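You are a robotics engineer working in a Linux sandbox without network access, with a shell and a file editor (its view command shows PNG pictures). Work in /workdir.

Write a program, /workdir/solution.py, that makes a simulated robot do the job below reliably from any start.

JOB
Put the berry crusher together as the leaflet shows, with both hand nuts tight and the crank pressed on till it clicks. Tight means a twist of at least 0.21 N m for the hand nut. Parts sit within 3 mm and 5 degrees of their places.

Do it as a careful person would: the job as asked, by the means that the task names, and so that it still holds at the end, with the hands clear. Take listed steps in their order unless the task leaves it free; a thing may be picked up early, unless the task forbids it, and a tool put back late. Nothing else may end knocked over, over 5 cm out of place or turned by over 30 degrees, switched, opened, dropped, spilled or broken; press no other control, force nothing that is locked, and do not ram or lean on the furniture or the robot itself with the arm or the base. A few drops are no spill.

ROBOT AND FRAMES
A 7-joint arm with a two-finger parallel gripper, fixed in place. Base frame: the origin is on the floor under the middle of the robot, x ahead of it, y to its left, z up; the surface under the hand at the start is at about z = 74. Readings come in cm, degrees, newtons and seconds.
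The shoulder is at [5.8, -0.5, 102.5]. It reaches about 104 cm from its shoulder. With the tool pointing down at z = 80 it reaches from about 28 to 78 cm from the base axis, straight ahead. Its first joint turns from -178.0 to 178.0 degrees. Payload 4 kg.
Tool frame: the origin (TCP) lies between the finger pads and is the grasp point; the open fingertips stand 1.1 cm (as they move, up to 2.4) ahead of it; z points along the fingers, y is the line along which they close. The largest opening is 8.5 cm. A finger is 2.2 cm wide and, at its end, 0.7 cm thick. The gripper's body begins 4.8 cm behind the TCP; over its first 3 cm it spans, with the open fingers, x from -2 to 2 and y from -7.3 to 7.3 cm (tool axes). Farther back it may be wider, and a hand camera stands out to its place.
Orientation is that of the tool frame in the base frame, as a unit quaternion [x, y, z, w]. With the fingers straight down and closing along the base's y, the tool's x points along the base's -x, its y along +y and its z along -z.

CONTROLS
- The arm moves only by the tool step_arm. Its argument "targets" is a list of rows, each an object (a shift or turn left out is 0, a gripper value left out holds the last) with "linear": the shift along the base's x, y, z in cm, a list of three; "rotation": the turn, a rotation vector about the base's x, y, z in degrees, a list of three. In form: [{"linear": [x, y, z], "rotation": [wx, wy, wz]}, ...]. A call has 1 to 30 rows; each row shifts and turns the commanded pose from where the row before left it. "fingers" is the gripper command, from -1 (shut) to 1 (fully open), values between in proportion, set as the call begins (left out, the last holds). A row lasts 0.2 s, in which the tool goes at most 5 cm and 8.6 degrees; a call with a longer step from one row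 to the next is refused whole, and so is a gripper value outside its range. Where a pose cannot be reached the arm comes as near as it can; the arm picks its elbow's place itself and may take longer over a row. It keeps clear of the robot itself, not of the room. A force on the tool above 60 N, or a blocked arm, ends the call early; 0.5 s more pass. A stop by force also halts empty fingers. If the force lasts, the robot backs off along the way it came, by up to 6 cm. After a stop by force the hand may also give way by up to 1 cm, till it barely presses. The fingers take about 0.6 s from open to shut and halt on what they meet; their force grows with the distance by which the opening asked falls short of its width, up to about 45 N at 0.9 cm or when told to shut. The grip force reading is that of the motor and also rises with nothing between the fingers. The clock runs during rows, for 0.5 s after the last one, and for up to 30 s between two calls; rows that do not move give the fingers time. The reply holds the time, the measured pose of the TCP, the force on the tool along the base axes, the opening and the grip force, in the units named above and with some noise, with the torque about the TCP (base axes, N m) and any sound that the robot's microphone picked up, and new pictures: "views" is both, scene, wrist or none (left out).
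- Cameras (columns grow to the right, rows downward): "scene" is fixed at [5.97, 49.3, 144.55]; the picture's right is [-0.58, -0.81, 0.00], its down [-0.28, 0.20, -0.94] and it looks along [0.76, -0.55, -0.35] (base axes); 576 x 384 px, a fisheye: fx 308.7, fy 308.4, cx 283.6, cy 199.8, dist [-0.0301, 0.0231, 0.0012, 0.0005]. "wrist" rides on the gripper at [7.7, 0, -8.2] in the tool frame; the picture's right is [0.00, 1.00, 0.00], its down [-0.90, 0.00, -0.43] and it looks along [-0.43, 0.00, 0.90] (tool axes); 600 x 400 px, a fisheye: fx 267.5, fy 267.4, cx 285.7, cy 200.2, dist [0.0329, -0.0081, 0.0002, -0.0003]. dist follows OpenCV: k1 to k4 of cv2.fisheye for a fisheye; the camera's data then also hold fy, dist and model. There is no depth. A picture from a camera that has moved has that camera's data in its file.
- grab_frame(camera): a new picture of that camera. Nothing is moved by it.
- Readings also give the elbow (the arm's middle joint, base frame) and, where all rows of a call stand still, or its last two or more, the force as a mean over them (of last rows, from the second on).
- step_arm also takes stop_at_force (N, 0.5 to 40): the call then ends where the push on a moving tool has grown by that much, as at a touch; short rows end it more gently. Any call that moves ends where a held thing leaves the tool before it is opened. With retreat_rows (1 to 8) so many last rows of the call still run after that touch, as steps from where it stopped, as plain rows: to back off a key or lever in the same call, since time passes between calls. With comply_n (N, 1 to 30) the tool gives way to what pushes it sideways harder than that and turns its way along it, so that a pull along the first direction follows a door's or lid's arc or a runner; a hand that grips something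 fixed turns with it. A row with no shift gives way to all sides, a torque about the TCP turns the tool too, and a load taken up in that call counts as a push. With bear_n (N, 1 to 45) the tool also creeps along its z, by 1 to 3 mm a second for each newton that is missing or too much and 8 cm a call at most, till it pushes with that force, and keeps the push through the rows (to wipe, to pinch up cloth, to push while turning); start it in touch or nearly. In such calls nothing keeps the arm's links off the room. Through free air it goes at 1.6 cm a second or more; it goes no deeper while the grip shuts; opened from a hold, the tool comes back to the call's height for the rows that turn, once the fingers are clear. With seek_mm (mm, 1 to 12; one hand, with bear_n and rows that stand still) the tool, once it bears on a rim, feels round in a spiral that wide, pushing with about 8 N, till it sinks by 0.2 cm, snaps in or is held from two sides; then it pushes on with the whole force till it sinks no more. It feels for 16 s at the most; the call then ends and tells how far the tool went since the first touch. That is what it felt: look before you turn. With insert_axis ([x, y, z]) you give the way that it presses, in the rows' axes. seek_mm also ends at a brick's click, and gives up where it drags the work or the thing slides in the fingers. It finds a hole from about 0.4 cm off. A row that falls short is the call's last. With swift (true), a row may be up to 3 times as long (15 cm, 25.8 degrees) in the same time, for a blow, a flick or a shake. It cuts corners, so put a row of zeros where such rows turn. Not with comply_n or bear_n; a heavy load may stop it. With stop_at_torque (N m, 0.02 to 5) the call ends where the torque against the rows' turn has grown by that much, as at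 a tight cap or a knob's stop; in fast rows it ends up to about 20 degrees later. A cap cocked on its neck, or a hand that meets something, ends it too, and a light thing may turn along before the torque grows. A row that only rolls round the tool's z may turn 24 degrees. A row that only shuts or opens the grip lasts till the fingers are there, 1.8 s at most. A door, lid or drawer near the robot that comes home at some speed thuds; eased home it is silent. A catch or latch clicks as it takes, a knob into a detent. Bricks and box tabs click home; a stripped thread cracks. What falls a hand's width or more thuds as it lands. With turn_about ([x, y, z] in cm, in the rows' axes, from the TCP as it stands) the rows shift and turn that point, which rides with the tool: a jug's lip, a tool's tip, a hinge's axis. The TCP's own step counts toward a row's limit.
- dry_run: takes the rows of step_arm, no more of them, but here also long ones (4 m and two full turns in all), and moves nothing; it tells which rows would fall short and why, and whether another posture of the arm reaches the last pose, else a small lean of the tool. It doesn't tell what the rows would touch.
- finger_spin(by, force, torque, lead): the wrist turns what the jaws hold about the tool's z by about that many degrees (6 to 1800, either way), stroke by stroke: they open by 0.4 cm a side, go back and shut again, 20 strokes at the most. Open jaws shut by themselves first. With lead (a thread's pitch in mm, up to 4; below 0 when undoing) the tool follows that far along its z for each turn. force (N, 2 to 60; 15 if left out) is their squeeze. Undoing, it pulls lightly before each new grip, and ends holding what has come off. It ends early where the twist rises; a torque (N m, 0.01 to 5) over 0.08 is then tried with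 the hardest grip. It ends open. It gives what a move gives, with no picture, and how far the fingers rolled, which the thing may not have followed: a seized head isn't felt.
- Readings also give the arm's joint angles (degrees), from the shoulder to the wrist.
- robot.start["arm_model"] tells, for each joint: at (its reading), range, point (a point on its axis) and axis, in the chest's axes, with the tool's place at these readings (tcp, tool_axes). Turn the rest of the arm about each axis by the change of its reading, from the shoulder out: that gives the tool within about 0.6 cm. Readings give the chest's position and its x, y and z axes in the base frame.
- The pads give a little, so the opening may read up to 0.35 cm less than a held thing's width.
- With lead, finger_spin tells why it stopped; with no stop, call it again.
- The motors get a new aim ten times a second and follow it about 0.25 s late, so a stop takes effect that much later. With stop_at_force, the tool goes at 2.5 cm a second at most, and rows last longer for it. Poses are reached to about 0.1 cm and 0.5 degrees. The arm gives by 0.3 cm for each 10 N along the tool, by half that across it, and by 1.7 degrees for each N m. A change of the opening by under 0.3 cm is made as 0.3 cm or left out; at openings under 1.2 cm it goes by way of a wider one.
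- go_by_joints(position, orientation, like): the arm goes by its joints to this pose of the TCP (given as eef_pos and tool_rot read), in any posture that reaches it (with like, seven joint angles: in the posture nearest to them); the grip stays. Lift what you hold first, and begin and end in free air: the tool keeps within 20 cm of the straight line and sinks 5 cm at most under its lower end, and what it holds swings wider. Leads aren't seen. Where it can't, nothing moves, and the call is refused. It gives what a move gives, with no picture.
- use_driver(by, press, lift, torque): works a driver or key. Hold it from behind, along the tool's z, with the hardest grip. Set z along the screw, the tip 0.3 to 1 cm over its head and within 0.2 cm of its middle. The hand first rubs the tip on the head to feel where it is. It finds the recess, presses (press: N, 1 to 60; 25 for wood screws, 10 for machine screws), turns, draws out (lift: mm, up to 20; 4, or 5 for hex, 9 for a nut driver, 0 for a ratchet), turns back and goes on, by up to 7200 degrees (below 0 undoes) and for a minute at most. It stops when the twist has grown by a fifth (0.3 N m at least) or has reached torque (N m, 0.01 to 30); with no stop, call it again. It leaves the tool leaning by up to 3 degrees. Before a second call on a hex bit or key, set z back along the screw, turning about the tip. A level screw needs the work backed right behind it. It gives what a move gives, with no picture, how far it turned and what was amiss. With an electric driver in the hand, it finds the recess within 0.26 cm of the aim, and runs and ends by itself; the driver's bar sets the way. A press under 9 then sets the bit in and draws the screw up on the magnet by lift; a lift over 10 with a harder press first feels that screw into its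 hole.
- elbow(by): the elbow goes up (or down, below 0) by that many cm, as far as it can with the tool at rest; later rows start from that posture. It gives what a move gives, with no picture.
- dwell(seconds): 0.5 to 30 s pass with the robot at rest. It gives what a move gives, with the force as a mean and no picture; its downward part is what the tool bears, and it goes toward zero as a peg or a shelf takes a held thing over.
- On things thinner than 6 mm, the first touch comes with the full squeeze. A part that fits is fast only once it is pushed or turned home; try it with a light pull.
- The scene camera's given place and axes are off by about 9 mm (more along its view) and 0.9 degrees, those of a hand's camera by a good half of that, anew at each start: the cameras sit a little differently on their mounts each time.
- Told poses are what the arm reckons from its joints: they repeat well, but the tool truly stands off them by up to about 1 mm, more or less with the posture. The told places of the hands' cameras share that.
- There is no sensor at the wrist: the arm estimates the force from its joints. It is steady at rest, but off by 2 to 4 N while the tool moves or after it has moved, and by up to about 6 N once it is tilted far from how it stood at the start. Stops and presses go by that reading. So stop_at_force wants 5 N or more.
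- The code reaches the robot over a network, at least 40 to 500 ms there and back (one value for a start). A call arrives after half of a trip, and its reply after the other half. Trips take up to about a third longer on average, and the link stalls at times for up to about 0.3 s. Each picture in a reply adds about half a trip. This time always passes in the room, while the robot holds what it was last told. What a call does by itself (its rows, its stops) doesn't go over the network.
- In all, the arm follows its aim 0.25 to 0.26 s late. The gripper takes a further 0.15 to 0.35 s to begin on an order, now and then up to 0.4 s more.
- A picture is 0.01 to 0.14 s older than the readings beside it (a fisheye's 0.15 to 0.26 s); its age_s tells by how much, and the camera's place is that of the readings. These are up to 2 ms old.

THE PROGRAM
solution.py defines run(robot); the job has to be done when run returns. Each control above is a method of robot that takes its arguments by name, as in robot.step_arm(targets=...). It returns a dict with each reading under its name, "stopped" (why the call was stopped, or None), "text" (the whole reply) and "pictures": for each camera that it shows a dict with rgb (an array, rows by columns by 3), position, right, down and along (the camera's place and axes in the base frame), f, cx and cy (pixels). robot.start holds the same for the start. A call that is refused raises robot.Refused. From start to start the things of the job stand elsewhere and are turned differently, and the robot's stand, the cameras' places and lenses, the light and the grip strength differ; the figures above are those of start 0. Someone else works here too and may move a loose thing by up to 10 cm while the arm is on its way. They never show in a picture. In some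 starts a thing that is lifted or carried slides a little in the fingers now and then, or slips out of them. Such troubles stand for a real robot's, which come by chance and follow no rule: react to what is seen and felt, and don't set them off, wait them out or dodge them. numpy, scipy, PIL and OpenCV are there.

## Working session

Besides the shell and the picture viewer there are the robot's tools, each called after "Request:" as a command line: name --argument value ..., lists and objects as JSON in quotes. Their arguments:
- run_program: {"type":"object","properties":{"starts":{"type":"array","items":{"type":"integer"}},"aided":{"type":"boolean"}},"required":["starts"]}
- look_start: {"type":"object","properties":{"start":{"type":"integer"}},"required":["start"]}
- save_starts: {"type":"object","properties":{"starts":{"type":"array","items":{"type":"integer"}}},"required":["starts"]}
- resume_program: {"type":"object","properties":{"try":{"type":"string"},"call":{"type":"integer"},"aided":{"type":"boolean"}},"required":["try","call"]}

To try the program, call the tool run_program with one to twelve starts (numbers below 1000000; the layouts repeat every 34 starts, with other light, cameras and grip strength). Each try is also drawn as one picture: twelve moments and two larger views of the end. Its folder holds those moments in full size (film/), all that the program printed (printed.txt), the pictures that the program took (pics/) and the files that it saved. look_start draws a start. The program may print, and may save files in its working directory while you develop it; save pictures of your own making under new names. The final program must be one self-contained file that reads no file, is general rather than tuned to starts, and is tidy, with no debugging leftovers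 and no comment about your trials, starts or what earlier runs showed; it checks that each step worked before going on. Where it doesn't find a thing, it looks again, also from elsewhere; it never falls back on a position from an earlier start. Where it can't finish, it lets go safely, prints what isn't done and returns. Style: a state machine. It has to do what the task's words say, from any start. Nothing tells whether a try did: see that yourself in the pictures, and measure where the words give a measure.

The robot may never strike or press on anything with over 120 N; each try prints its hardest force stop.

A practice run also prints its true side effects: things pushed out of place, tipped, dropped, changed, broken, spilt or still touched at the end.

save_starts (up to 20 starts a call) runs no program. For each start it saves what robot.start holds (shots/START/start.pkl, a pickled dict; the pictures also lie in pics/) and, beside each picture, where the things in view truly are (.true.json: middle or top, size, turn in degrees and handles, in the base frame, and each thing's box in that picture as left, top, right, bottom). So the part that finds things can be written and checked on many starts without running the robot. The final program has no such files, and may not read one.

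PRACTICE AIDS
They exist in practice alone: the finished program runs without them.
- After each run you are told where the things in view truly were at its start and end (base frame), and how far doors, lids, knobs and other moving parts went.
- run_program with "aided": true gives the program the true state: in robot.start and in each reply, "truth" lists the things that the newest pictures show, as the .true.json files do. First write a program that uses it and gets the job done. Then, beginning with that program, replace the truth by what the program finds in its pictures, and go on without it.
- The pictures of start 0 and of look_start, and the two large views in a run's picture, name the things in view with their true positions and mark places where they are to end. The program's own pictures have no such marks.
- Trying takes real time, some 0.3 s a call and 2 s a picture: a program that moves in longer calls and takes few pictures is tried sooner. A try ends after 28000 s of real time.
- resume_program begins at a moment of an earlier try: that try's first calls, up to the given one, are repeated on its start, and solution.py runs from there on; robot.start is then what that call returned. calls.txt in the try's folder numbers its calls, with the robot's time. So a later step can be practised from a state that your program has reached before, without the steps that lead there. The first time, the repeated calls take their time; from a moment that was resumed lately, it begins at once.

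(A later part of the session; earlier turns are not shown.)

```bash
cd /workdir; cat src/f_plan.py; cat dev/t_log.py; cat dev/t_drop2.py
```

```text
# ------------------------------------------------------------ grasp planning

# across: the part's axis along which the pads close; point: the middle of the pinch; depth: of the fingertips beyond
# it; final: the part can be fitted with this grip; round_: the pinch may be rolled about the part's own axis;
# cost: grows as a grip gets slighter, as it must be where there is little room.
Grip = collections.namedtuple('Grip', 'across point depth width opening final round_ cost', defaults=(False, False, 0))

GRIPS = {
    'bearing': (Grip(X, (0, 0, 2.3), 1.1, 2.0, 3.8, True), Grip(X, (0, 0, 1.1), 1.1, 2.0, 3.8),
                Grip(Y, (0, 0, 2.0), 1.0, 3.1, 4.8), Grip(Z, (0, 0, 1.71), 1.0, 3.4, 5.0),
                Grip(Z, (0, 0, 1.71), -0.6, 3.4, 4.4, cost=300),
                *(Grip(X, (0, y, z), 0.3, 2.0, 3.0, cost=300) for y in (-1.1, 1.1) for z in (0.6, 2.8))),
    'board': (Grip(X, (0, 0, 4.5), 1.0, 0.45, 2.2, True), Grip(Z, (0, 0, 2.775), 1.0, 5.55, 7.0),
              *(Grip(X, (0, y, z), 1.0, 0.45, 2.2) for y, z in ((0, 1.05), (3.8, 2.775), (-3.8, 2.775)))),
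    'idle roller': (Grip(X, (0, 0, 0), 0.5, 4.38, 5.8, True, True),),
    'drive roller': (Grip(X, (0, 0, 0), 0.5, 4.38, 5.8, True, True),),
    'keeper': (Grip(X, (0, 0, 1.45), 0.42, 1.8, 3.4, True), Grip(Z, (0, 2.37, 0.95), 1.0, 1.9, 3.4),
               *(Grip(X, (0, y, 1.35), 0.3, 1.8, 2.8, cost=300) for y in (-3.4, 3.4))),
    'nut': (Grip(X, (0.09, 0, 2.0), 0.8, 2.57, 4.2, True), Grip(Y, (0.3, 0, 2.0), 0.8, 2.62, 4.2)),
    'hopper': (Grip(Y, (0, 0, 5.9), 1.2, 7.6, FULL_OPENING, True),),
    'crank': (*(Grip(X, (0, -0.1 - out, 0), 0.42, 2.6, 4.2 - 0.4 * out, True, True, 70 * out)
                for out in (0, 0.6, 1.2, 1.5, 1.7, 1.9)), Grip(Z, (0, 0.85, 0), 0.42, 2.6, 3.8, True, True),
              Grip(Y, (0, 0, 0), 0.6, 2.8, 4.2), Grip(Y, (0, -1.02, -3.1), 0.6, 0.75, 2.2),
              Grip(X, (0, -1.02, -3.1), 0.6, 1.47, 3.0),
              *(Grip(across, (0, -4.2, -5.7), 0.7, 2.0, 3.4, False, True, 30) for across in (X, Z))),
    'cradle': tuple(Grip(Y, (0, y, 2.9), 0.7, 1.2, 3.2, True) for y in (-5.4, 5.4))}

# place: the part's pose in the frame's axes; way: the direction in which it goes in;
# entry: how far before its place it can first touch; short: how far before its place the fingers must let go.
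Step = collections.namedtuple('Step', 'name place entry short way', defaults=(0.0, -Z))

STEPS = (
    *(Step('bearing', pose((sx * NOTCH_X, sy * WALL_Y, NOTCH_FLOOR), 90), 3.3) for sx, sy in CORNERS),
    *(Step('board', pose((sx * GROOVE_X, 0, GROOVE_FLOOR)), 5.55) for sx in SIGNS),
    Step('idle roller', pose((NOTCH_X, 0, SHAFT_Z)), 3.8, 2.1),
    Step('drive roller', pose((-NOTCH_X, 0, SHAFT_Z)), 3.8, 2.1),
    *(Step('keeper', pose((0, sy * WALL_Y, 10.3), 90), 2.2) for sy in SIGNS),
    *(Step('nut', pose((0, sy * WALL_Y, 12.2)), 1.2) for sy in SIGNS),
    Step('hopper', pose((0, 0, WALL_TOP)), 3.1),
    Step('crank', pose((-NOTCH_X, -9.75, SHAFT_Z)), 1.8, way=Y))

# tool: its pose in the part's axes; aligned: that pose once the pads have squared the part up.
Pinch = collections.namedtuple('Pinch', 'grip tool aligned cost final')

# pick: the tool's pose on the table; in_hand: the part's pose in the tool frame; goal: where the part is to go.
Plan = collections.namedtuple('Plan', 'thing grip pick in_hand goal final')


def lean_of(tool):
    return 180 - tilt_of(tool)


@functools.lru_cache(maxsize=None)
def pinches(name):
    """All ways to pinch a part."""
    found, spins = [], range(0, 360, 72 if name == 'nut' else 360)
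    for grip in GRIPS[name]:
        ahead = -X if grip.across[2] else -Z
        rolls = (0, 10, -10, 20, -20, 30, -30) if grip.round_ else (0, 7, -7, 14, -14) if grip.width < 5 else (0,)
        for side, pitch, roll in itertools.product(SIGNS, range(-180, 180, 6), rolls):
            square = np.array([np.cross(side * grip.across, ahead), side * grip.across, ahead]).T
            tool, aligned = (backed(pose(grip.point, R), R[:, 2], fingertip(grip.width) - grip.depth) for R in (
                square @ rot(X * r) @ rot(-Y * pitch) for r in (roll, roll * (grip.round_ and name == 'crank'))))
            askew = 0 if grip.round_ else abs(roll)
            final = grip.final and (grip.round_ or name == 'board' or (not askew and -27 < pitch < 15))
            cost = grip.cost + 3 * askew + 0.5 * max(0, pitch) * final
            found += [Pinch(grip, pose(turn=spin) @ tool, pose(turn=spin) @ aligned, cost, final) for spin in spins]
    return found


def fits_round(thing, pinch):
    """Whether nothing but the pads' faces touches the thing."""
    return thing.model.depth(apply(pinch.aligned, hand_points(round(pinch.grip.width + 0.5, 1)))).min() > 0.05


def table_gap(tool, width):
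    """The height of the hand's lowest point, for a pose given over the table's top."""
    return (hand_points(round(width, 1)) @ tool[2, :3]).min() + tool[2, 3]


class Planner:
    """Chooses grasps that the arm reaches and that keep the hand clear of everything else."""
    RELEASE, TABLE_GAP, MOST_LEAN = 0.8, 0.12, 56

    def __init__(self, kinematics, scene):
        self.kinematics, self.scene = kinematics, scene

    @property
    def table(self):
        return pose(self.scene.frame.pose[2, 3] * Z)

    def clearance(self, tool, width, *but):
        """The gap between the hand and the nearest thing."""
        points, gap = apply(tool, hand_points(round(width, 1))), np.inf
        for model, T in self.scene.others(*but):
            local = apply(inv(T), points)
            local = local[np.linalg.norm(local - model.centre, axis=1) < model.radius + 2.5]
            if len(local):
                gap = min(gap, model.depth(local).min())
        return gap

    def reaches(self, *poses):
        return (all(map(self.kinematics.is_easy, poses)) and self.kinematics.joints(poses[0]) is not None
                and self.scene.is_between_ends(self.kinematics.wrist(poses[0])))

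    def can_pick(self, thing, grip, tool, least=0.1):
        """Gives the gap that is left round the hand, or 0 where it is under the least or the arm doesn't reach."""
        near, gap = backed(tool, tool[:3, 2], 6), np.inf
        if not all(map(self.kinematics.is_easy, (tool, backed(tool, -Z, 4), near))):
            return 0.0
        for T in (tool, backed(tool, tool[:3, 2], 2.5), near, backed(near, -Z, 3.5), backed(near, -Z, 7)):
            gap = min(gap, self.clearance(T, grip.opening, thing))
            if gap < least:
                return 0.0
        return gap if self.reaches(tool) else 0.0

    def can_visit(self, tool, width):
        return self.reaches(tool) and all(self.clearance(backed(tool, -Z, up), width) > 2 for up in (0, 3, 6, 9))

    def can_fit(self, thing, step, grip, in_hand, goal):
        way = self.scene.frame.pose[:3, :3] @ step.way
        tool = backed(goal @ inv(in_hand), way, step.short)
        if lean_of(tool) > (1 if thing.name == 'nut' else 33):
            return False
        hover = backed(tool, way, step.entry - step.short + 0.6)
        return self.reaches(tool, hover) and all(
            self.clearance(T, min(FULL_OPENING, grip.width + self.RELEASE), thing) > -0.02 for T in (tool, hover))

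    def goals(self, thing, step):
        """The part's place, in each of the ways round that fit. The crank can also go on with its arm swung aside."""
        turns = [Z * angle for angle in range(0, 360, 18 if thing.name == 'nut' else thing.period)]
        turns += [Y * s * swing for swing in (30, 60, 90) for s in SIGNS if thing.name == 'crank']
        return [self.scene.frame.pose @ step.place @ pose(turn=rot(turn)) for turn in turns]

    def twist(self, tool):
        """How far the last joint stands from its middle."""
        return abs(self.kinematics.polar(tool)[3])

    def awkwardness(self, step, goal, tool):
        if step.name == 'crank':
            wanted = self.scene.frame.pose @ pointing_down((0, 0, 0), -90, 12)
            return 1.5 * apart(wanted, pose(turn=tool[:3, :3]))[1] + 20 * (tilt_of(goal) > 5)
        return lean_of(tool) + 0.1 * self.twist(tool)

    def off_table(self, pinch, *rests):
        """The pinch, shifted to keep the hand off the table with the part at rest in these poses; or None."""
        for rest, at_pick in zip(rests, (True, False)):
            tool = rest @ (pinch.tool if at_pick else pinch.aligned)
            if lean_of(tool) > self.MOST_LEAN:
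                return None
            lift = max(0.0, self.TABLE_GAP - min(table_gap(tool, w) for w in (pinch.grip.width, pinch.grip.opening)))
            if lift > (1.2 if not pinch.final or lean_of(tool) > 33 else 0.2):
                return None
            shift = pose(lift * rest[2, :3])
            pinch = pinch._replace(tool=shift @ pinch.tool, aligned=shift @ pinch.aligned, cost=pinch.cost + 10 * lift)
        return pinch

    def options(self, thing, rest, step, most_turns):
        """Ways to take a part from a pose of rest to its place or a stance: (cost, pinch, goal), the best first."""
        goals, detour, found = self.goals(thing, step) if step else (), 160 if thing.holder else 60, []
        for pinch in pinches(thing.name):
            if rest[2, :3] @ pinch.tool[:3, 2] > -0.5:
                continue
            for stance in thing.stances:
                level = abs(stance.pose[2, :3] @ pinch.aligned[:3, 1]) < 0.1
                both = level and stance.turns <= most_turns and self.off_table(pinch, rest, stance.pose)
                if both:
                    leans = lean_of(rest @ both.tool), lean_of(stance.pose @ both.aligned)
                    found.append((detour + 150 * stance.turns + both.cost + max(leans), both, stance))
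            pinch = goals and pinch.final and self.off_table(pinch, rest)
            for goal in (g for g in goals if pinch and g[2, :3] @ pinch.aligned[:3, 2] < -0.83):
                cost = pinch.cost + lean_of(rest @ pinch.tool) + self.awkwardness(step, goal, goal @ pinch.aligned)
                found.append((cost, pinch, goal))
        return sorted(found, key=lambda option: option[0])

    def plan(self, thing, step=None, clear_of=None):
        """The best grasp with which the part can be fitted, or else set down where it is better to take."""
        gaps, searches, best = {}, collections.Counter(), (np.inf, None)
        for cost, pinch, goal in self.options(thing, inv(self.table) @ thing.pose, step, thing.turns):
            if cost >= best[0]:
                break
            tool, in_hand, final = thing.pose @ pinch.tool, inv(pinch.aligned), not isinstance(goal, Stance)
            if id(pinch) not in gaps:
                gaps[id(pinch)] = fits_round(thing, pinch) and self.can_pick(thing, pinch.grip, tool)
            cost += 40 * max(0.0, 0.7 - gaps[id(pinch)]) + 0.03 * self.twist(tool)
            if not gaps[id(pinch)] or cost >= best[0] or searches[id(goal)] >= 4:
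                continue
            if not final:
                searches[id(goal)] += 1
                goal = self.spot_for(thing, pinch.grip, in_hand, goal, step, clear_of)
            if goal is not None and (not final or self.can_fit(thing, step, pinch.grip, in_hand, goal)):
                best = (cost, Plan(thing, pinch.grip, tool, in_hand, goal, final))
        return best

    def best_plan(self, things, step):
        """The best grasp of one of several like parts, those on their place's side of the frame first; or None."""
        def rated(thing):
            cost, plan = self.plan(thing, step)
            return cost + 25 * (apply(inv(self.scene.frame.pose), thing.middle)[1] * step.place[1, 3] < 0), plan

        return min(map(rated, things), key=lambda option: option[0], default=(0, None))[1]

    def clearing(self, part):
        """A grasp that takes the nearest loose part away from one that can't be got at; or None."""
        def gap(other):
            return other.model.depth(apply(inv(other.pose) @ part.pose, part.model.probe)).min()

        neighbours = [t for t in self.scene.loose() if t in self.scene.parts and t is not part and gap(t) < 3]
        return next(filter(None, (self.plan(t, clear_of=part)[1] for t in sorted(neighbours, key=gap))), None)

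    def is_in_the_way(self, holder, step):
        """Whether a step's part would meet a holder on its way in."""
        points = self.scene.named(step.name)[0].model.face_points
        path = [self.scene.frame.pose @ backed(step.place, step.way, d) for d in np.linspace(0, step.entry + 0.45, 4)]
        return holder.pose is not None and any(
            holder.model.depth(apply(inv(holder.pose) @ T, points)).min() < 0.3 for T in path)

    def shifting(self, thing, goal):
        """A grasp with which a thing can be moved to a goal nearby without lifting it; or None."""
        def cost(pinch):
            return pinch.cost + max(lean_of(T @ pinch.tool) for T in (thing.pose, goal))

        for pinch in sorted((p for p in pinches(thing.name) if p.final), key=cost)[:200]:
            if fits_round(thing, pinch) and all(self.can_pick(thing, pinch.grip, T @ pinch.tool, 0.3)
                                                for T in (thing.pose, goal)):
                return Plan(thing, pinch.grip, thing.pose @ pinch.tool, inv(pinch.aligned), goal, False)
        return None

    def sliding(self, holder, wanted, clear_of=None):
        """A grasp that slides a holder over the table, as near to a wanted pose as there is room; or None."""
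        room, footprint = self.scene.room(holder, clear_of), apply(wanted, holder.model.points[::4])
        free = [s for s in level_grid(9, 0.25) if self.scene.on_map(room, footprint + s).min() > 0.6]
        return self.shifting(holder, backed(wanted, min(free, key=np.linalg.norm), -1)) if free else None

    def spot_for(self, thing, grip, in_hand, stance, step, clear_of=None):
        """A pose on bare table, in easy reach, at which a part can be set down in this stance and taken anew."""
        scene, room = self.scene, self.scene.room(thing, clear_of)
        onward = list({id(p): p for _, p, _ in self.options(thing, stance.pose, step, stance.turns - 1)}.values())[:6]
        half = np.ptp(apply(stance.pose, thing.model.vertices)[:, :2], axis=0) / 2
        radius = np.linalg.norm((scene.cells - self.kinematics.shoulder)[..., :2], axis=2)
        inland = cv2.distanceTransform(scene.top.astype(np.uint8), cv2.DIST_L2, 5) * scene.CELL
        cost = np.linalg.norm(scene.cells - thing.middle, axis=2)
        cost -= 6 * np.minimum(room, half.max() + 4) + 3 * np.minimum(inland, 12)
        cost[(room < half.min() + 1.5) | (radius < 36) | (radius > (76 if clear_of else 68))] = np.inf
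        second_best = None
        while np.isfinite(cost.min()):
            spot = scene.cells[np.unravel_index(cost.argmin(), cost.shape)]
            goals = [pose(spot, self.kinematics.azimuth(spot) + yaw) @ stance.pose for yaw in range(0, 360, 20)]
            for goal in sorted(goals, key=lambda g: self.strain(g @ inv(in_hand))):
                if scene.on_map(room, apply(goal, thing.model.vertices)).min() >= 1.5 \
                        and self.can_pick(thing, grip, goal @ inv(in_hand), 0.5):
                    if not onward or any(self.can_pick(thing, p.grip, goal @ p.tool, 0.7) for p in onward):
                        return goal
                    if second_best is None and (stance.turns != thing.turns or not stance.turns):
                        second_best = goal
            cost[np.linalg.norm(scene.cells - spot, axis=2) < 4] = np.inf
        return second_best

    def strain(self, tool):
        """How far a pose is from the easy ones, with the fingers down or outward and the wrist untwisted."""
        outward = rot(Z * self.kinematics.azimuth(tool[:3, 3])) @ X
        return self.twist(tool) - 300 * (tool[:3, 2] @ outward)

    def resting_place(self, thing, grip, in_hand, step):
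        """Where a part can be set down as it lies in the hand, upright if that can be; or None."""
        for stance in thing.stances:
            tool = stance.pose @ inv(in_hand)
            if lean_of(tool) < self.MOST_LEAN and table_gap(tool, grip.width) > -0.5:
                goal = self.spot_for(thing, grip, in_hand, stance, step)
                if goal is not None:
                    return goal
        return None


# ===== development logging (not part of the final program)
import pickle,time,traceback
np.set_printoptions(suppress=True,precision=2,linewidth=200)
STOP_AFTER=None; LOG=[]; VERBOSE=True; LINES=[]; CALLS=[]
def say(*a): LINES.append(' '.join(str(x) for x in a))
def d6(A,B):
    "B relative to A, in A's axes"
    D=inv(A)@B; return '%s %s'%(D[:3,3].round(2),rotvec(D).round(1))
class Spy:
    def __init__(s,robot): s._r=robot; s.start=robot.start; s.Refused=robot.Refused; s.n=0; s.job=None
    def __getattr__(s,name):
        def f(**k):
            try: r=getattr(s._r,name)(**k)
            except s.Refused as e: say('    REFUSED',name,str(e)[:300]); raise
            s.n+=1; j=s.job
            CALLS.append((s.n,name,k,{a:b for a,b in r.items() if a not in('pictures','truth')}))
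            extra={a:round(b,2) if isinstance(b,float) else b for a,b in k.items() if a not in('targets','position','orientation','like')}
            if r.get('stopped') or name not in ('step_arm','elbow','go_by_joints') or any(a in k for a in('stop_at_force','bear_n','comply_n','fingers','stop_at_torque')) or name!='elbow' and any(w in r['text'] for w in('heard','sound','thud','click','reach')):
                say('    #%d'%s.n,name,extra,len(k.get('targets',[])),'z %.2f'%r['eef_pos'][2],'F',r.get('mean force',r['wrist_force']),'Tz',r['wrist_torque'][2],'w',r['width'],'g',r['grip_force'],'|',(r.get('stopped') or '')[:45],' / '.join(l for l in r['text'].splitlines() if not l.startswith(('t:','eef_pos','tool_rot','wrist_','width','grip_force','joint angles','elbow:','chest','mean force','joints allow','stopped in')))[:300])
            if 'wrist' in (r.get('pictures') or {}) and j is not None:
                LOG.append(dict(n=s.n,state=j.state_name,pic=r['pictures']['wrist'],width=r['width'],truth=r.get('truth'),step=len(j.to_do),in_hand=j.in_hand,thing=None if j.plan is None else j.scene.things.index(j.plan.thing),poses=[t.pose for t in j.scene.things],fitted=[t.fitted for t in j.scene.things]))
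            return r
        return f
def _wrap(name):
    f=getattr(Assembly,name)
    def g(self,*a,**k):
        self.state_name=name; t0=time.process_time(); n0=self.arm.robot.n
        if name=='choose' and STOP_AFTER is not None and len(STEPS)-len(self.to_do)>=STOP_AFTER: return None
        say('>',name,'#%d t=%.0f'%(n0,self.arm.reply['t']),self.to_do[0].name if self.to_do else '')
        if name in ODD: EVENTS.append('%s#%d(%s)'%(name,n0,self.to_do[0].name if self.to_do else ''))
        SNAPS.append((n0,name,snapshot(self)))
        if name in HOOKS:
            out=HOOKS[name](self)
            if out: return out
        out=f(self,*a,**k); F=self.scene.frame.pose
        if name=='calibrate_camera': say('  frame',F[:3,3],round(yaw_of(F),2),'mount',d6(self.rig.told,self.rig.camera))
        if name=='survey': say('  missing',[t.name for t in self.scene.missing()],'leaflet',self.scene.leaflet.pose is not None)
        if name=='choose' and self.plan and self.to_do: p=self.plan; say('  at',p.thing.middle,'final',p.final,'' if p.final else 'up %s -> %s at %s'%(p.thing.pose[2,:3],p.goal[2,:3],p.goal[:3,3]),'lean %.0f/%.0f'%(lean_of(p.pick),lean_of(p.goal@inv(p.in_hand))),'cpu %.1f'%(time.process_time()-t0))
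        if name=='grasp' and self.arm.held_width: G=self.plan.in_hand; H=self.in_hand; v=self.arm.view; say('  gripped',(H-G)[:3,3],rotvec(H[:3,:3]@G[:3,:3].T).round(1),'w',self.arm.held_width,np.array(agreement([v],self.thing.model,v.tool@H,self.scene.others(self.thing))))
        if name=='inspect' and self.thing.pose is not None: say('  q %.2f'%quality([self.arm.view],self.thing.model,self.thing.pose,self.scene.others(self.thing)),self.thing.middle,round(yaw_of(self.thing.pose),1))
        if name in('look_for','examine'): t=self.lost; say('  found',None if t.pose is None else (t.middle,t.pose[2,:3],round(yaw_of(t.pose))),'last',t.last_seen,'cpu %.1f'%(time.process_time()-t0))
        if name=='check_crank': say('  swing',d6(F@STEPS[-1].place,self.thing.pose),'q %.2f'%quality([self.arm.view],self.thing.model,self.thing.pose,self.scene.others(self.thing)))
        if name in('clear_way','put_cradle_back') and self.plan: say('  cradle',self.plan.thing.middle,'by',between(self.plan.thing.pose,self.plan.goal))
        if name=='align' and self.plan.final: say('  frame_here',d6(F,self.frame_here),'off',d6(self.tool_at_mouth(),self.arm.tool))
        if name in('insert','set_down','tighten','press'): say('  left %.2f'%self.left_to_go(),'off',d6(self.tool_at(0),self.arm.tool))
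        return out
    g.__name__=name; setattr(Assembly,name,g)
ODD=('look_for','withdraw','dropped','back_off','unjam','set_aside','unscrew','clear_way','shift'); EVENTS=[]; HOOKS={}
for _n,_f in list(vars(Assembly).items()):
    if callable(_f) and _f.__code__.co_argcount==1 and _n not in('run','left_to_go','tool_hovering','tool_at_mouth'): _wrap(_n)
_mh=Assembly.measure_hold
def _measure(self,view):
    G=self.in_hand; _mh(self,view); H=self.in_hand; c=self.thing.model.centre; ok=apart(G,H).max()>1e-3
    say('  hold slid',ok,view.tool[:3,:3]@(apply(H,c)-apply(G,c)),rotvec(H[:3,:3]@G[:3,:3].T).round(1),np.array(agreement([view],self.thing.model,view.tool@H)),'was %.2f'%agreement([view],self.thing.model,view.tool@G)[0])
    if ok: EVENTS.append('slid#%d(%s %.2f %.0f)'%(self.arm.robot.n,self.thing.name,np.linalg.norm(apply(H,c)-apply(G,c)),apart(H,G)[1]))
Assembly.measure_hold=_measure
_sf=Assembly.seat_fits
def _seat(self,view):
    a,b=_sf(self,view); say('  seated %.2f'%a[0],d6(self.plan.goal,a[1]),'proud %.2f at %.1f'%(b[0],(self.plan.goal-b[1])[:3,3]@self.way))
    if a[0]<max(0.55,b[0]-0.08): EVENTS.append('doubt#%d(%s %.2f %.2f)'%(self.arm.robot.n,self.thing.name,a[0],b[0]))
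    return a,b
Assembly.seat_fits=_seat
SNAPS=[]
def snapshot(j):
    sc=j.scene; ix=lambda t: None if t is None else sc.things.index(t)
    plain={k:v for k,v in vars(j).items() if k not in('arm','scene','kinematics','rig','planner','views','to_do','plan','tries','lost')}
    return dict(plain=plain,left=len(j.to_do),tries=dict(j.tries),plan=None if j.plan is None else (ix(j.plan.thing),tuple(j.plan.grip),*j.plan[2:]),lost=ix(j.lost),held=j.arm.held_width,
        things=[({k:v for k,v in vars(t).items() if k not in('holder','model','home','sides','stances')},ix(t.holder)) for t in sc.things],maps=(sc.cells,sc.bare,sc.top,sc.explained),
        rig=dict(vars(j.rig)),correction=j.arm.correction,commanded=j.arm.commanded,heard=j.arm.heard,pic=len(LOG)-1)
def restore(j,s,d):
    sc=j.scene; vars(j).update(s['plain']); j.to_do=list(STEPS[len(STEPS)-s['left']:]); j.tries=collections.Counter(s['tries'])
    for t,(v,h) in zip(sc.things,s['things']): vars(t).update(v); t.holder=None if h is None else sc.things[h]
    if s['plan']: j.plan=Plan(sc.things[s['plan'][0]],Grip(*s['plan'][1]),*s['plan'][2:])
    j.arm.held_width=s.get('held'); j.lost=None if s.get('lost') is None else sc.things[s['lost']]
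    sc.cells,sc.bare,sc.top,sc.explained=(*s['maps'],None)[:4]; vars(j.rig).update(s['rig']); j.arm.correction=s['correction']; j.arm.commanded=s['commanded']; j.arm.heard=s['heard']
    LOG[:]=d['log'][:s['pic']+1]; j.arm.view=View(j.rig,LOG[-1]['pic'],LOG[-1]['width'])
    j.views=[View(j.rig,e['pic'],e['width']) for e in LOG if e['state'] in('find_frame','calibrate_camera','survey')]
def run(robot):
    import glob
    spy=Spy(robot); state=None; first=robot.start
    if robot.start['t']>0:
        when=lambda l: float(open('/workdir/runs/%s/calls.txt'%l.split()[0]).read().splitlines()[int(l.split()[1])-1].split()[1])
        head,*code=min(open('/workdir/dev/resume.txt').read().splitlines(),key=lambda l:abs(when(l)-robot.start['t'])).split(' ; '); run_,n,*want=head.split(); d=pickle.load(open(glob.glob(f'/workdir/runs/{run_}*/log.pkl')[0],'rb'))
        spy.start=first=d['start']; job=Assembly(spy); n0,state,snap=[x for x in d['snaps'] if x[0]==int(n) and (not want or x[1]==want[0])][0]
        restore(job,snap,d); job.arm._note(dict(robot.start,pictures={})); spy.n=n0; SNAPS[:]=[x for x in d['snaps'] if x[0]<n0]; CALLS[:]=d['calls'][:n0]
        if len(want)>1: state=want[1]
        job.first_state=getattr(job,state); exec('\n'.join(code),globals(),dict(job=job))
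    else: job=Assembly(spy)
    spy.job=job; job.state_name='start'
    try:
        if state: job.find_frame_,job.find_frame=job.find_frame,vars(job).pop('first_state')
        job.run()
    except Exception as e:
        say(traceback.format_exc()[-900:]); print('FAILED',repr(e)); SNAPS.append((spy.n,'end',snapshot(job)))
        try: job.arm.look()
        except Exception: pass
    print('left',len(job.to_do),'cpu %.0f'%time.process_time(),*EVENTS)
    open('log.txt','w').write('\n'.join(LINES)+'\n')
    for x in SNAPS:
        for k in('find_frame','find_frame_'): x[2]['plain'].pop(k,None)
    pickle.dump(dict(log=LOG,calls=CALLS,snaps=SNAPS,start=dict(first),camera=job.rig.camera,told=job.rig.told,F=job.scene.frame.pose,colour=job.rig.table_colour),open('log.pkl','wb'))


# ===== development: let parts fall on the frame to practise the recovery (not part of the final program)
_done=set(); _left=len(STEPS)
def _drop(job):
    t=job.thing; k=len(STEPS)-len(job.to_do); seed=int(abs(job.scene.frame.pose[0,3])*1000)
    if not job.plan.final or k in _done or k not in ((2,8,10) if seed%2 else (3,5,9,11)): return None
    _done.add(k); rng=np.random.default_rng(seed+k); arm=job.arm; job.frame_here=job.scene.frame.pose
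    T=job.tool_hovering(); T[:3,3]=apply(job.scene.frame.pose,(rng.uniform(-5,6),rng.uniform(-4.5,4.5),22))
    job.travel(job.kinematics.eased(T)); arm.open(min(8.5,arm.width+1.5)); say('  PROVOKED',apply(inv(job.scene.frame.pose),T[:3,3])); raise Dropped
def _skip(job):
    if job.trouble and job.to_do and len(job.to_do)>2:
        EVENTS.append('GAVE-UP(%s)'%job.trouble); job.trouble=None; job.arm.open(4); job.to_do.pop(0)
        for t in job.scene.parts:
            if t.pose is None: t.fitted=True; t.pose=job.scene.frame.pose@pose((0,300,0))
        return job.choose
def _impatient(job):
    if job.tries[len(job.to_do),f'finding the {job.lost.name}']>=7 and len(job.to_do)>2: raise GiveUp('not found')
def _stop(job):
    if len(job.to_do)==2: job.to_do.clear()
HOOKS.update(carry=_drop,finish=_skip,look_for=_impatient,choose=_stop)
```

```bash
cd /workdir; for r in 038_start6 038_start16 038_start20 038_start5; do echo "== $r"; grep -n -A1 -E "PROVOKED|> (look_for|examine)" runs/$r/log.txt | grep -v -- '^--' | cut -c1-170 | awk 'NR<=70'; done | head -230
```

```text
== 038_start6
59:  PROVOKED [ 4.08  3.71 22.  ]
60-> dropped #46 t=127 bearing
62:> look_for #47 t=128 bearing
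63-  found (array([44.68, 38.66, 80.03]), array([-0.98,  0.03,  0.21]), 50) last [40.33 41.66 94.15] cpu 7.6
64:> examine #49 t=135 bearing
65-  found (array([44.62, 38.62, 79.91]), array([-0.98,  0.02,  0.17]), 50) last [40.33 41.66 94.15] cpu 10.5
241:  PROVOKED [-2.24  2.27 22.  ]
242-> dropped #163 t=435 keeper
244:> look_for #164 t=436 keeper
245-  found (array([45.65, 11.21, 78.6 ]), array([0., 1., 0.]), 146) last [37.03 36.16 93.58] cpu 11.6
246:> examine #166 t=443 keeper
247-  found None last [37.03 36.16 93.58] cpu 7.0
248:> look_for #171 t=473 keeper
249-  found (array([33.94, 14.36, 74.97]), array([-0., -0.,  1.]), 45) last [37.03 36.16 93.58] cpu 10.7
250:> examine #173 t=490 keeper
251-  found None last [37.03 36.16 93.58] cpu 8.9
252:> look_for #178 t=522 keeper
253-  found (array([32.83, 31.83, 78.62]), array([ 0.,  1., -0.]), 126) last [37.03 36.16 93.58] cpu 8.6
254:> examine #182 t=545 keeper
255-  found None last [37.03 36.16 93.58] cpu 11.4
256:> look_for #185 t=569 keeper
257-  found (array([33.93, 29.65, 74.97]), array([-0.,  0.,  1.]), 45) last [37.03 36.16 93.58] cpu 9.5
258:> examine #193 t=603 keeper
259-  found None last [37.03 36.16 93.58] cpu 8.0
260:> look_for #196 t=627 keeper
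261-  found (array([39.65,  8.78, 74.97]), array([-0., -0.,  1.]), 45) last [37.03 36.16 93.58] cpu 10.7
262:> examine #199 t=646 keeper
263-  found None last [37.03 36.16 93.58] cpu 7.8
264:> look_for #205 t=679 keeper
265-  found (array([53.65, 19.61, 78.6 ]), array([0., 1., 0.]), -136) last [37.03 36.16 93.58] cpu 11.0
266:> examine #208 t=700 keeper
267-  found None last [37.03 36.16 93.58] cpu 7.2
268:> look_for #211 t=727 keeper
269-  found (array([27.35, 19.02, 78.62]), array([-0.,  1., -0.]), 152) last [37.03 36.16 93.58] cpu 12.0
270:> examine #213 t=745 keeper
271-  found None last [37.03 36.16 93.58] cpu 7.0
272:> look_for #216 t=773 keeper
273-> finish #216 t=773 keeper
307:  PROVOKED [ 3.41 -1.89 22.  ]
308-> dropped #237 t=830 nut
310:> look_for #238 t=832 nut
311-  found (array([55.6 , 43.7 , 75.25]), array([ 0.97, -0.  ,  0.24]), 113) last [44.09 37.27 93.68] cpu 0.9
312:> examine #241 t=840 nut
313-  found (array([55.47, 43.68, 75.33]), array([ 0.32, -0.95, -0.04]), -154) last [44.09 37.27 93.68] cpu 7.5
345:> look_for #260 t=1071 nut
346-  found (array([55.61, 43.67, 75.25]), array([ 0.97, -0.  ,  0.24]), 114) last [55.47 43.68 75.33] cpu 0.7
347:> examine #263 t=1082 nut
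348-  found (array([55.54, 43.67, 75.26]), array([-0.8 , -0.6 , -0.04]), -157) last [55.47 43.68 75.33] cpu 6.1
350:> look_for #266 t=1101 nut
351-  found (array([55.72, 43.7 , 75.25]), array([ 0.97, -0.  ,  0.24]), 112) last [55.54 43.67 75.26] cpu 0.5
352:> examine #268 t=1118 nut
353-  found (array([55.53, 43.68, 75.23]), array([-0.82, -0.58, -0.05]), -158) last [55.54 43.67 75.26] cpu 7.3
355:> look_for #273 t=1140 nut
356-  found (array([55.56, 43.7 , 75.25]), array([0.97, 0.  , 0.24]), 115) last [55.53 43.68 75.23] cpu 0.5
357:> examine #277 t=1163 nut
358-  found (array([55.57, 43.75, 75.44]), array([1.  , 0.02, 0.05]), 99) last [55.53 43.68 75.23] cpu 6.7
360:> look_for #280 t=1181 nut
361-  found (array([55.59, 43.6 , 75.24]), array([ 0.97, -0.  ,  0.24]), 116) last [55.57 43.75 75.44] cpu 3.6
362:> examine #288 t=1211 nut
363-  found (array([55.56, 43.71, 75.41]), array([ 1.  , -0.  , -0.04]), -70) last [55.57 43.75 75.44] cpu 6.5
365:> look_for #291 t=1231 nut
366-  found (array([55.69, 43.67, 75.25]), array([ 0.97, -0.  ,  0.24]), 112) last [55.56 43.71 75.41] cpu 0.7
367:> examine #294 t=1250 nut
368-  found (array([55.54, 43.7 , 75.3 ]), array([-0.81, -0.59, -0.  ]), -154) last [55.56 43.71 75.41] cpu 6.9
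370:> look_for #299 t=1273 nut
371-  found (array([55.56, 43.72, 75.25]), array([ 0.97, -0.  ,  0.24]), 115) last [55.54 43.7  75.3 ] cpu 0.6
372:> examine #303 t=1296 nut
373-  found (array([55.57, 43.7 , 75.33]), array([-0.8 , -0.6 ,  0.03]), -151) last [55.54 43.7  75.3 ] cpu 5.8
375:> look_for #306 t=1314 nut
376-  found (array([55.64, 43.67, 75.25]), array([ 0.97, -0.  ,  0.24]), 114) last [55.57 43.7  75.33] cpu 0.6
== 038_start16
62:  PROVOKED [ 0.69 -0.12 22.  ]
63-> dropped #48 t=131 bearing
65:> look_for #49 t=132 bearing
66-  found None last [64.8   1.75 94.1 ] cpu 0.3
67:> look_for #51 t=139 bearing
68-  found None last [64.8   1.75 94.1 ] cpu 0.3
69:> look_for #54 t=148 bearing
70-  found None last [64.8   1.75 94.1 ] cpu 0.2
71:> look_for #59 t=164 bearing
72-  found (array([72.24, 47.13, 75.8 ]), array([-0., -0., -1.]), -76) last [64.8   1.75 94.1 ] cpu 1.5
73:> examine #68 t=186 bearing
74-  found None last [64.8   1.75 94.1 ] cpu 8.2
75:> look_for #73 t=212 bearing
76-  found None last [64.8   1.75 94.1 ] cpu 0.3
77:> look_for #77 t=235 bearing
78-  found None last [64.8   1.75 94.1 ] cpu 0.3
79:> look_for #81 t=249 bearing
80-  found None last [64.8   1.75 94.1 ] cpu 0.2
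81:> look_for #83 t=257 bearing
82-> finish #83 t=257 bearing
112:> look_for #102 t=301 bearing
113-  found (array([68.67, 27.62, 75.77]), array([-0.,  0.,  1.]), 32) last [68.2  28.08 79.82] cpu 0.9
114:> examine #106 t=315 bearing
115-  found (array([68.68, 27.55, 75.74]), array([-0.,  0.,  1.]), -149) last [68.2  28.08 79.82] cpu 10.1
235:  PROVOKED [-2.27 -1.62 22.  ]
236-> dropped #181 t=536 keeper
238:> look_for #182 t=537 keeper
239-  found None last [61.7   0.28 93.54] cpu 7.6
240:> look_for #184 t=544 keeper
241-  found (array([ 43.73, -17.85,  74.96]), array([-0., -0.,  1.]), 0) last [61.7   0.28 93.54] cpu 9.8
242:> examine #186 t=559 keeper
243-  found None last [61.7   0.28 93.54] cpu 7.4
244:> look_for #192 t=593 keeper
245-  found (array([42.54, -9.19, 78.61]), array([-0.,  1., -0.]), -172) last [61.7   0.28 93.54] cpu 9.7
246:> examine #196 t=615 keeper
247-  found None last [61.7   0.28 93.54] cpu 8.1
248:> look_for #199 t=639 keeper
249-  found (array([55.16,  5.3 , 78.63]), array([-0.,  1.,  0.]), -20) last [61.7   0.28 93.54] cpu 7.7
250:> examine #207 t=669 keeper
251-  found (array([54.99,  2.05, 74.93]), array([1., 0., 0.]), 0) last [61.7   0.28 93.54] cpu 9.5
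264:> look_for #220 t=725 keeper
265-  found (array([ 59.9 , -14.29,  74.95]), array([-0.,  0.,  1.]), -178) last [ 59.74 -14.25  78.99] cpu 1.0
266:> examine #222 t=734 keeper
267-  found (array([ 59.89, -14.33,  74.98]), array([-0.,  0.,  1.]), 2) last [ 59.74 -14.25  78.99] cpu 10.9
290:> look_for #238 t=795 keeper
291-  found (array([68.29,  2.13, 85.99]), array([ 0.63, -0.58,  0.51]), 16) last [54.99  2.05 74.93] cpu 13.1
292:> examine #240 t=804 keeper
293-  found None last [54.99  2.05 74.93] cpu 11.4
294:> look_for #244 t=835 keeper
295-  found (array([43.39, -5.13, 74.97]), array([0., 0., 1.]), 0) last [54.99  2.05 74.93] cpu 11.8
296:> examine #246 t=854 keeper
297-  found None last [54.99  2.05 74.93] cpu 7.2
298:> look_for #252 t=890 keeper
299-  found (array([ 50.98, -23.95,  78.58]), array([-0.,  1., -0.]), -172) last [54.99  2.05 74.93] cpu 8.3
300:> examine #256 t=912 keeper
301-  found None last [54.99  2.05 74.93] cpu 7.4
302:> look_for #260 t=939 keeper
303-  found (array([54.91,  5.13, 78.63]), array([-0.,  1.,  0.]), 6) last [54.99  2.05 74.93] cpu 9.0
304:> examine #268 t=969 keeper
305-  found (array([57.45,  2.53, 77.7 ]), array([ 0.56, -0.65,  0.51]), 7) last [54.99  2.05 74.93] cpu 9.7
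307:> look_for #272 t=996 keeper
308-  found (array([54.81, -2.1 , 74.97]), array([-0.,  0.,  1.]), -1) last [57.45  2.53 77.7 ] cpu 9.0
309:> examine #275 t=1018 keeper
310-  found None last [57.45  2.53 77.7 ] cpu 7.8
311:> look_for #280 t=1048 keeper
312-  found None last [57.45  2.53 77.7 ] cpu 7.8
313:> look_for #284 t=1070 keeper
314-  found None last [57.45  2.53 77.7 ] cpu 7.9
315:> look_for #286 t=1085 keeper
316-> finish #286 t=1085 keeper
== 038_start20
80:  PROVOKED [ 3.99 -3.7  22.  ]
81-> dropped #58 t=164 bearing
83:> look_for #59 t=165 bearing
84-  found (array([55.52,  3.96, 77.67]), array([-0.92, -0.21, -0.33]), -179) last [63.12 -1.67 94.2 ] cpu 7.5
85:> examine #61 t=172 bearing
86-  found (array([55.98,  3.84, 78.37]), array([-0.98,  0.12,  0.15]), 1) last [63.12 -1.67 94.2 ] cpu 11.0
88:> look_for #65 t=195 bearing
89-  found (array([55.82,  3.63, 77.85]), array([-0.41, -0.13,  0.9 ]), -42) last [55.98  3.84 78.37] cpu 8.0
90:> examine #67 t=215 bearing
91-  found (array([55.98,  3.86, 78.34]), array([ 0.98, -0.11,  0.15]), 179) last [55.98  3.84 78.37] cpu 10.4
93:> look_for #73 t=243 bearing
94-  found (array([55.93,  3.85, 78.39]), array([ 0.99, -0.11, -0.  ]), -127) last [55.98  3.86 78.34] cpu 8.1
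95:> examine #76 t=266 bearing
96-  found (array([55.99,  3.86, 78.31]), array([ 0.98, -0.11,  0.16]), 179) last [55.98  3.86 78.34] cpu 11.1
98:> look_for #79 t=287 bearing
99-  found None last [55.99  3.86 78.31] cpu 0.9
100:> look_for #89 t=324 bearing
101-  found (array([55.78,  3.64, 77.96]), array([0.4 , 0.12, 0.91]), 139) last [55.99  3.86 78.31] cpu 10.0
102:> examine #92 t=332 bearing
103-  found (array([55.94,  3.85, 78.33]), array([ 0.98, -0.12,  0.16]), 179) last [55.99  3.86 78.31] cpu 16.7
105:> look_for #98 t=364 bearing
106-  found (array([55.92,  3.87, 78.41]), array([ 0.99, -0.11, -0.01]), -124) last [55.94  3.85 78.33] cpu 7.9
107:> examine #103 t=398 bearing
108-  found (array([55.96,  3.86, 78.34]), array([-0.98,  0.11,  0.16]), -2) last [55.94  3.85 78.33] cpu 10.5
110:> look_for #106 t=419 bearing
111-  found (array([55.89,  3.88, 78.51]), array([-0.99,  0.13, -0.04]), 69) last [55.96  3.86 78.34] cpu 9.7
112:> examine #108 t=438 bearing
113-  found (array([55.98,  3.83, 78.35]), array([-0.98,  0.11,  0.15]), -1) last [55.96  3.86 78.34] cpu 11.5
115:> look_for #111 t=462 bearing
116-> finish #111 t=462 bearing
150:  PROVOKED [-2.2 -4.1 22. ]
151-> dropped #133 t=533 board
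153:> look_for #134 t=534 board
154-  found (array([45.89,  5.56, 74.26]), array([1., 0., 0.]), -118) last [56.76 -1.91 92.8 ] cpu 10.8
155:> examine #136 t=544 board
156-  found (array([46.09,  5.55, 75.62]), array([0.98, 0.19, 0.07]), 178) last [56.76 -1.91 92.8 ] cpu 9.3
171:> look_for #151 t=607 board
172-  found (array([45.11,  6.9 , 74.26]), array([ 1.,  0., -0.]), 128) last [45.5   5.47 79.57] cpu 2.5
173:> examine #153 t=615 board
174-  found (array([45.62,  6.47, 75.49]), array([-0.98, -0.14,  0.16]), -1) last [45.5   5.47 79.57] cpu 10.1
188:> look_for #167 t=672 board
189-  found (array([65.13, 32.4 , 74.21]), array([ 1., -0.,  0.]), -146) last [65.61 32.05 77.84] cpu 2.4
190:> examine #171 t=686 board
191-  found (array([65.17, 32.48, 74.24]), array([-1., -0.,  0.]), -27) last [65.61 32.05 77.84] cpu 8.0
213:> look_for #190 t=755 board
214-  found (array([41.35,  8.07, 74.26]), array([1., 0., 0.]), 31) last [43.49  4.97 79.2 ] cpu 4.9
215:> examine #198 t=778 board
216-  found (array([41.37,  8.26, 74.24]), array([-1., -0.,  0.]), -172) last [43.49  4.97 79.2 ] cpu 9.1
218:> look_for #201 t=799 board
219-  found (array([41.91,  7.42, 74.26]), array([ 1., -0., -0.]), -145) last [41.37  8.26 74.24] cpu 1.8
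220:> examine #203 t=817 board
221-  found (array([41.27,  8.2 , 74.24]), array([-1., -0.,  0.]), 4) last [41.37  8.26 74.24] cpu 9.3
286:> look_for #253 t=963 board
287-  found (array([40.71, -6.34, 76.82]), array([0., 0., 1.]), 44) last [ 47.2  -13.    91.14] cpu 2.9
288:> examine #256 t=972 board
289-  found (array([40.7 , -6.35, 76.79]), array([0., 0., 1.]), 44) last [ 47.2  -13.    91.14] cpu 6.9
385:  PROVOKED [ 5.21  2.51 22.  ]
386-> dropped #316 t=1142 keeper
388:> look_for #317 t=1143 keeper
389-  found (array([70.79,  4.97, 74.9 ]), array([1., 0., 0.]), 55) last [64.07  4.65 93.45] cpu 1.2
390:> examine #319 t=1150 keeper
391-  found (array([70.67,  4.92, 75.49]), array([0.99, 0.11, 0.03]), 8) last [64.07  4.65 93.45] cpu 10.6
393:> look_for #322 t=1169 keeper
394-  found (array([70.73,  4.88, 74.9 ]), array([1., 0., 0.]), 59) last [70.67  4.92 75.49] cpu 1.5
395:> examine #324 t=1188 keeper
396-  found (array([70.68,  4.93, 75.45]), array([0.99, 0.11, 0.02]), 2) last [70.67  4.92 75.49] cpu 9.6
398:> look_for #330 t=1212 keeper
399-  found (array([70.72,  5.01, 74.9 ]), array([1., 0., 0.]), 80) last [70.68  4.93 75.45] cpu 1.4
400:> examine #333 t=1235 keeper
401-  found (array([70.66,  4.93, 75.38]), array([ 0.99,  0.1 , -0.  ]), -9) last [70.68  4.93 75.45] cpu 10.7
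== 038_start5
59:  PROVOKED [ 4.45  2.45 22.  ]
60-> dropped #47 t=135 bearing
62:> look_for #48 t=136 bearing
63-  found None last [ 63.95 -15.68  94.1 ] cpu 0.3
64:> look_for #50 t=144 bearing
65-  found (array([ 56.97, -39.79,  75.71]), array([0., 0., 1.]), 42) last [ 63.95 -15.68  94.1 ] cpu 1.2
66:> examine #52 t=152 bearing
67-  found None last [ 63.95 -15.68  94.1 ] cpu 7.9
68:> look_for #58 t=181 bearing
69-  found None last [ 63.95 -15.68  94.1 ] cpu 0.3
70:> look_for #63 t=206 bearing
71-  found None last [ 63.95 -15.68  94.1 ] cpu 2.4
72:> look_for #72 t=228 bearing
73-  found None last [ 63.95 -15.68  94.1 ] cpu 0.2
74:> look_for #74 t=237 bearing
75-  found None last [ 63.95 -15.68  94.1 ] cpu 0.3
```

```bash
cd /workdir; cat dev/harness.py; cat dev/multi.py; cat /tmp/t5.py; cat /tmp/t4.py
```

```text
import sys; _argv=sys.argv; sys.argv=sys.argv[:1]
exec(open('/workdir/dev/show.py').read()); sys.argv=_argv
_src=open('/workdir/dev/t_log.py').read()
def d6(A,B):
    D=inv(A)@B; return '%s %s'%(D[:3,3].round(2),rotvec(D).round(1))
LOG=[]
exec(_src[_src.index('def restore'):_src.index('def run(robot)')])
class Stub:
    class Refused(Exception): pass
_cache={}
def jobs(run,*states):
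    """yields (n, job, d) at each entry of those states"""
    if run not in _cache:
        d=pickle.load(open(f'/workdir/runs/{run}/log.pkl','rb')); r=Stub(); r.start=d['start']; _cache[run]=d,Assembly(r)
    d,job=_cache[run]
    for i,(n,st,snap) in enumerate(d['snaps']):
        if st in states:
            restore(job,snap,d); job.next=[s for _,s,_ in d['snaps'][i+1:i+6] if not s.startswith('tool_')]; job.pic=snap['pic']
            job.pics=lambda k: View(job.rig,d['log'][snap['pic']+k]['pic'],d['log'][snap['pic']+k]['width'])
            job.snap_after=d['snaps'][i+1][2] if i+1<len(d['snaps']) else None
            yield n,job,d
RUNS=[os.path.basename(p[:-8]) for p in sorted(glob.glob('/workdir/runs/*/log.pkl')) if p>='/workdir/runs/014' and '015' not in p] if (os:=__import__('os')) else []
"""multi.py RUN:n ... : zoomed pictures round the lost/current thing, with overlay of all boards"""
import sys; args=sys.argv[1:]; sys.argv=sys.argv[:1]
exec(open('/workdir/dev/show.py').read())
ims=[];lab=[];cache={}
for a in args:
    if a.startswith('-'): continue
    run,n=a.split(':'); run=run[:3]+'_start'+run[4:]
    if run not in cache: cache[run]=load_log(run)
    d,L=cache[run]; n=list(L)[int(n)] if n.startswith('-') else min(L,key=lambda k:abs(k-int(n)))
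    e=L[n]; sc=scene_at(e)
    items=[(t.model,t.pose) for t in sc.things[2:] if t.pose is not None] if '-o' in args else []
    im=overlay(e['view'],items,2)
    ims.append(cv2.resize(im[100:700,250:950],None,fx=0.85,fy=0.85,interpolation=cv2.INTER_AREA)); lab.append('%s %d %s'%(run,n,e['state']))
mont(ims,3,labels=lab)
exec(open('/workdir/dev/harness.py').read())
run=sys.argv[1]; want=[int(a) for a in sys.argv[2:]]; ims=[]
for n,job,d in jobs(run,'look_for'):
    if n not in want: continue
    sc=job.scene; t=job.lost; views=[job.pics(1),job.pics(2)]
    sc.find(views,t,t.last_seen,fallen=True)
    ims+=[overlay(v,[(t.model,t.pose)] if t.pose is not None else [],1.5) for v in views]
mont(ims,2)
exec(open('/workdir/dev/harness.py').read())
import gc
for run in sys.argv[1:]:
    for n,job,d in jobs(run,'look_for'):
        sc=job.scene; t=job.lost; r=sc.named('crank rest')[0]; r.colour='wood'; r.height=2.5
        att=job.tries[len(job.to_do),f'finding the {t.name}']+1
        if att%4==0 or t.last_seen is None or att>7: continue
        views=[job.pics(1),job.pics(2)]; t0=time.time()
        fin=[s for m,st,s in d['snaps'] if m>n and st=='choose']; i=sc.things.index(t); truth=fin[0]['things'][i][0]['pose'] if fin else None
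        old=job.snap_after['things'][i][0]['pose']
        err=lambda T: None if T is None else -1 if truth is None else round(float(np.linalg.norm(apply(T,t.model.centre)-apply(truth,t.model.centre))),1)
        home=bool(t.home and sc.find_at_home(views,t,t.last_seen))
        if not home: sc.find(views,t,t.last_seen,fallen=True)
        print(run,n,t.name,'home'*home,'old',err(old),'new',err(t.pose),'' if t.pose is None else 'z %.1f q %.2f'%(t.middle[2]-74,quality(views,t.model,t.pose,sc.others(t))),'%.0fs'%(time.time()-t0),flush=True)
    _cache.clear(); gc.collect()
```

```bash
cd /workdir; sed -n 313,350p runs/038_start6/log.txt | cut -c1-220; python3 dev/multi.py 038_6:165 038_6:166 038_6:263 038_16:183 038_16:184 038_20:321 038_20:322 038_20:63 038_6:265
```

```text
  found (array([55.47, 43.68, 75.33]), array([ 0.32, -0.95, -0.04]), -154) last [44.09 37.27 93.68] cpu 7.5
> choose #244 t=860 nut
  at [36.26 20.2  75.32] final True  lean 0/0 cpu 1.0
> inspect #244 t=860 nut
    #245 step_arm {'views': 'wrist', 'fingers': -0.01} 14 z 96.03 F [0.8, 0.26, 0.71] Tz -0.06 w 4.35 g 0.0 |  
  q 0.84 [36.13 20.12 75.32] 18.5
> grasp #246 t=873 nut
    #248 step_arm {'views': 'none', 'stop_at_force': 10} 7 z 77.59 F [-0.2, -1.4, 0.5] Tz -0.05 w 4.35 g 0.0 |  
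    #249 step_arm {'views': 'wrist', 'fingers': -1.0} 1 z 77.64 F [-0.28, -1.18, -0.25] Tz -0.07 w 2.59 g 40.2 |  
  gripped [-0.03  0.02 -0.04] [-0.  0.  0.] w 2.59 [0.76 0.63 0.79]
> carry #250 t=880 nut
> align #251 t=885 nut
  hold slid True [-0.    0.    0.18] [-0.  0.  0.] [0.93 0.56 0.79] was 0.21
  frame_here [-0.05  0.06  0.01] [-0.   0.   0.1] off [-0.01  0.05  0.03] [-0.1  0.1 -0.3]
> insert #252 t=886 nut
    #253 step_arm {'views': 'none', 'stop_at_force': 6} 9 z 90.58 F [-1.4, -0.8, 0.9] Tz -0.13 w 2.59 g 40.4 | stopped in row 9: the force on the tool chang 
  left 0.92 off [ 0.12 -0.01 -0.92] [-0.   0.1  0.4]
> tighten #253 t=888 nut
    #254 finger_spin {'by': 720, 'force': 15, 'torque': 0.35, 'lead': 1.25} 0 z 90.45 F [0.08, 0.4, 0.42] Tz -0.07 w 3.87 g 0.0 |  fingers rolled: 720.0 / strokes: 5
  left 0.43 off [-0.08  0.   -0.43] [  0.2  -0.5 179.7]
> tighten #255 t=940 nut
    #256 finger_spin {'by': 720, 'force': 15, 'torque': 0.35, 'lead': 1.25} 0 z 89.90 F [-0.41, -1.37, 0.07] Tz -0.09 w 3.87 g 0.0 |  fingers rolled: 720.0 / strokes: 5
  left 0.24 off [-0.03 -0.01 -0.24] [  0.8  -0.5 179.8]
> tighten #257 t=1000 nut
    #258 finger_spin {'by': 720, 'force': 15, 'torque': 0.35, 'lead': 1.25} 0 z 89.83 F [0.27, 0.08, 0.23] Tz 0.04 w 3.87 g 0.0 | the twist at the wrist rose to the torque ask fingers rolled: 680.0 / strokes: 6 / stopped
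  left 0.17 off [-0.03 -0.2  -0.17] [  1.2  -0.4 143.1]
> release #258 t=1068 nut
    #259 step_arm {'views': 'none', 'fingers': -0.09} 1 z 89.82 F [0.32, -0.15, 0.22] Tz 0.04 w 3.87 g 0.1 |  
> verify #260 t=1071 nut
  seated 0.94 [0.04 0.11 0.  ] [-0.  -0.1  1.5] proud 0.72 at 0.6
> tick_off #260 t=1071 nut
> choose #260 t=1071 nut
> look_for #260 t=1071 nut
  found (array([55.61, 43.67, 75.25]), array([ 0.97, -0.  ,  0.24]), 114) last [55.47 43.68 75.33] cpu 0.7
> examine #263 t=1082 nut
  found (array([55.54, 43.67, 75.26]), array([-0.8 , -0.6 , -0.04]), -157) last [55.47 43.68 75.33] cpu 6.1
> choose #266 t=1101 nut
> look_for #266 t=1101 nut
```

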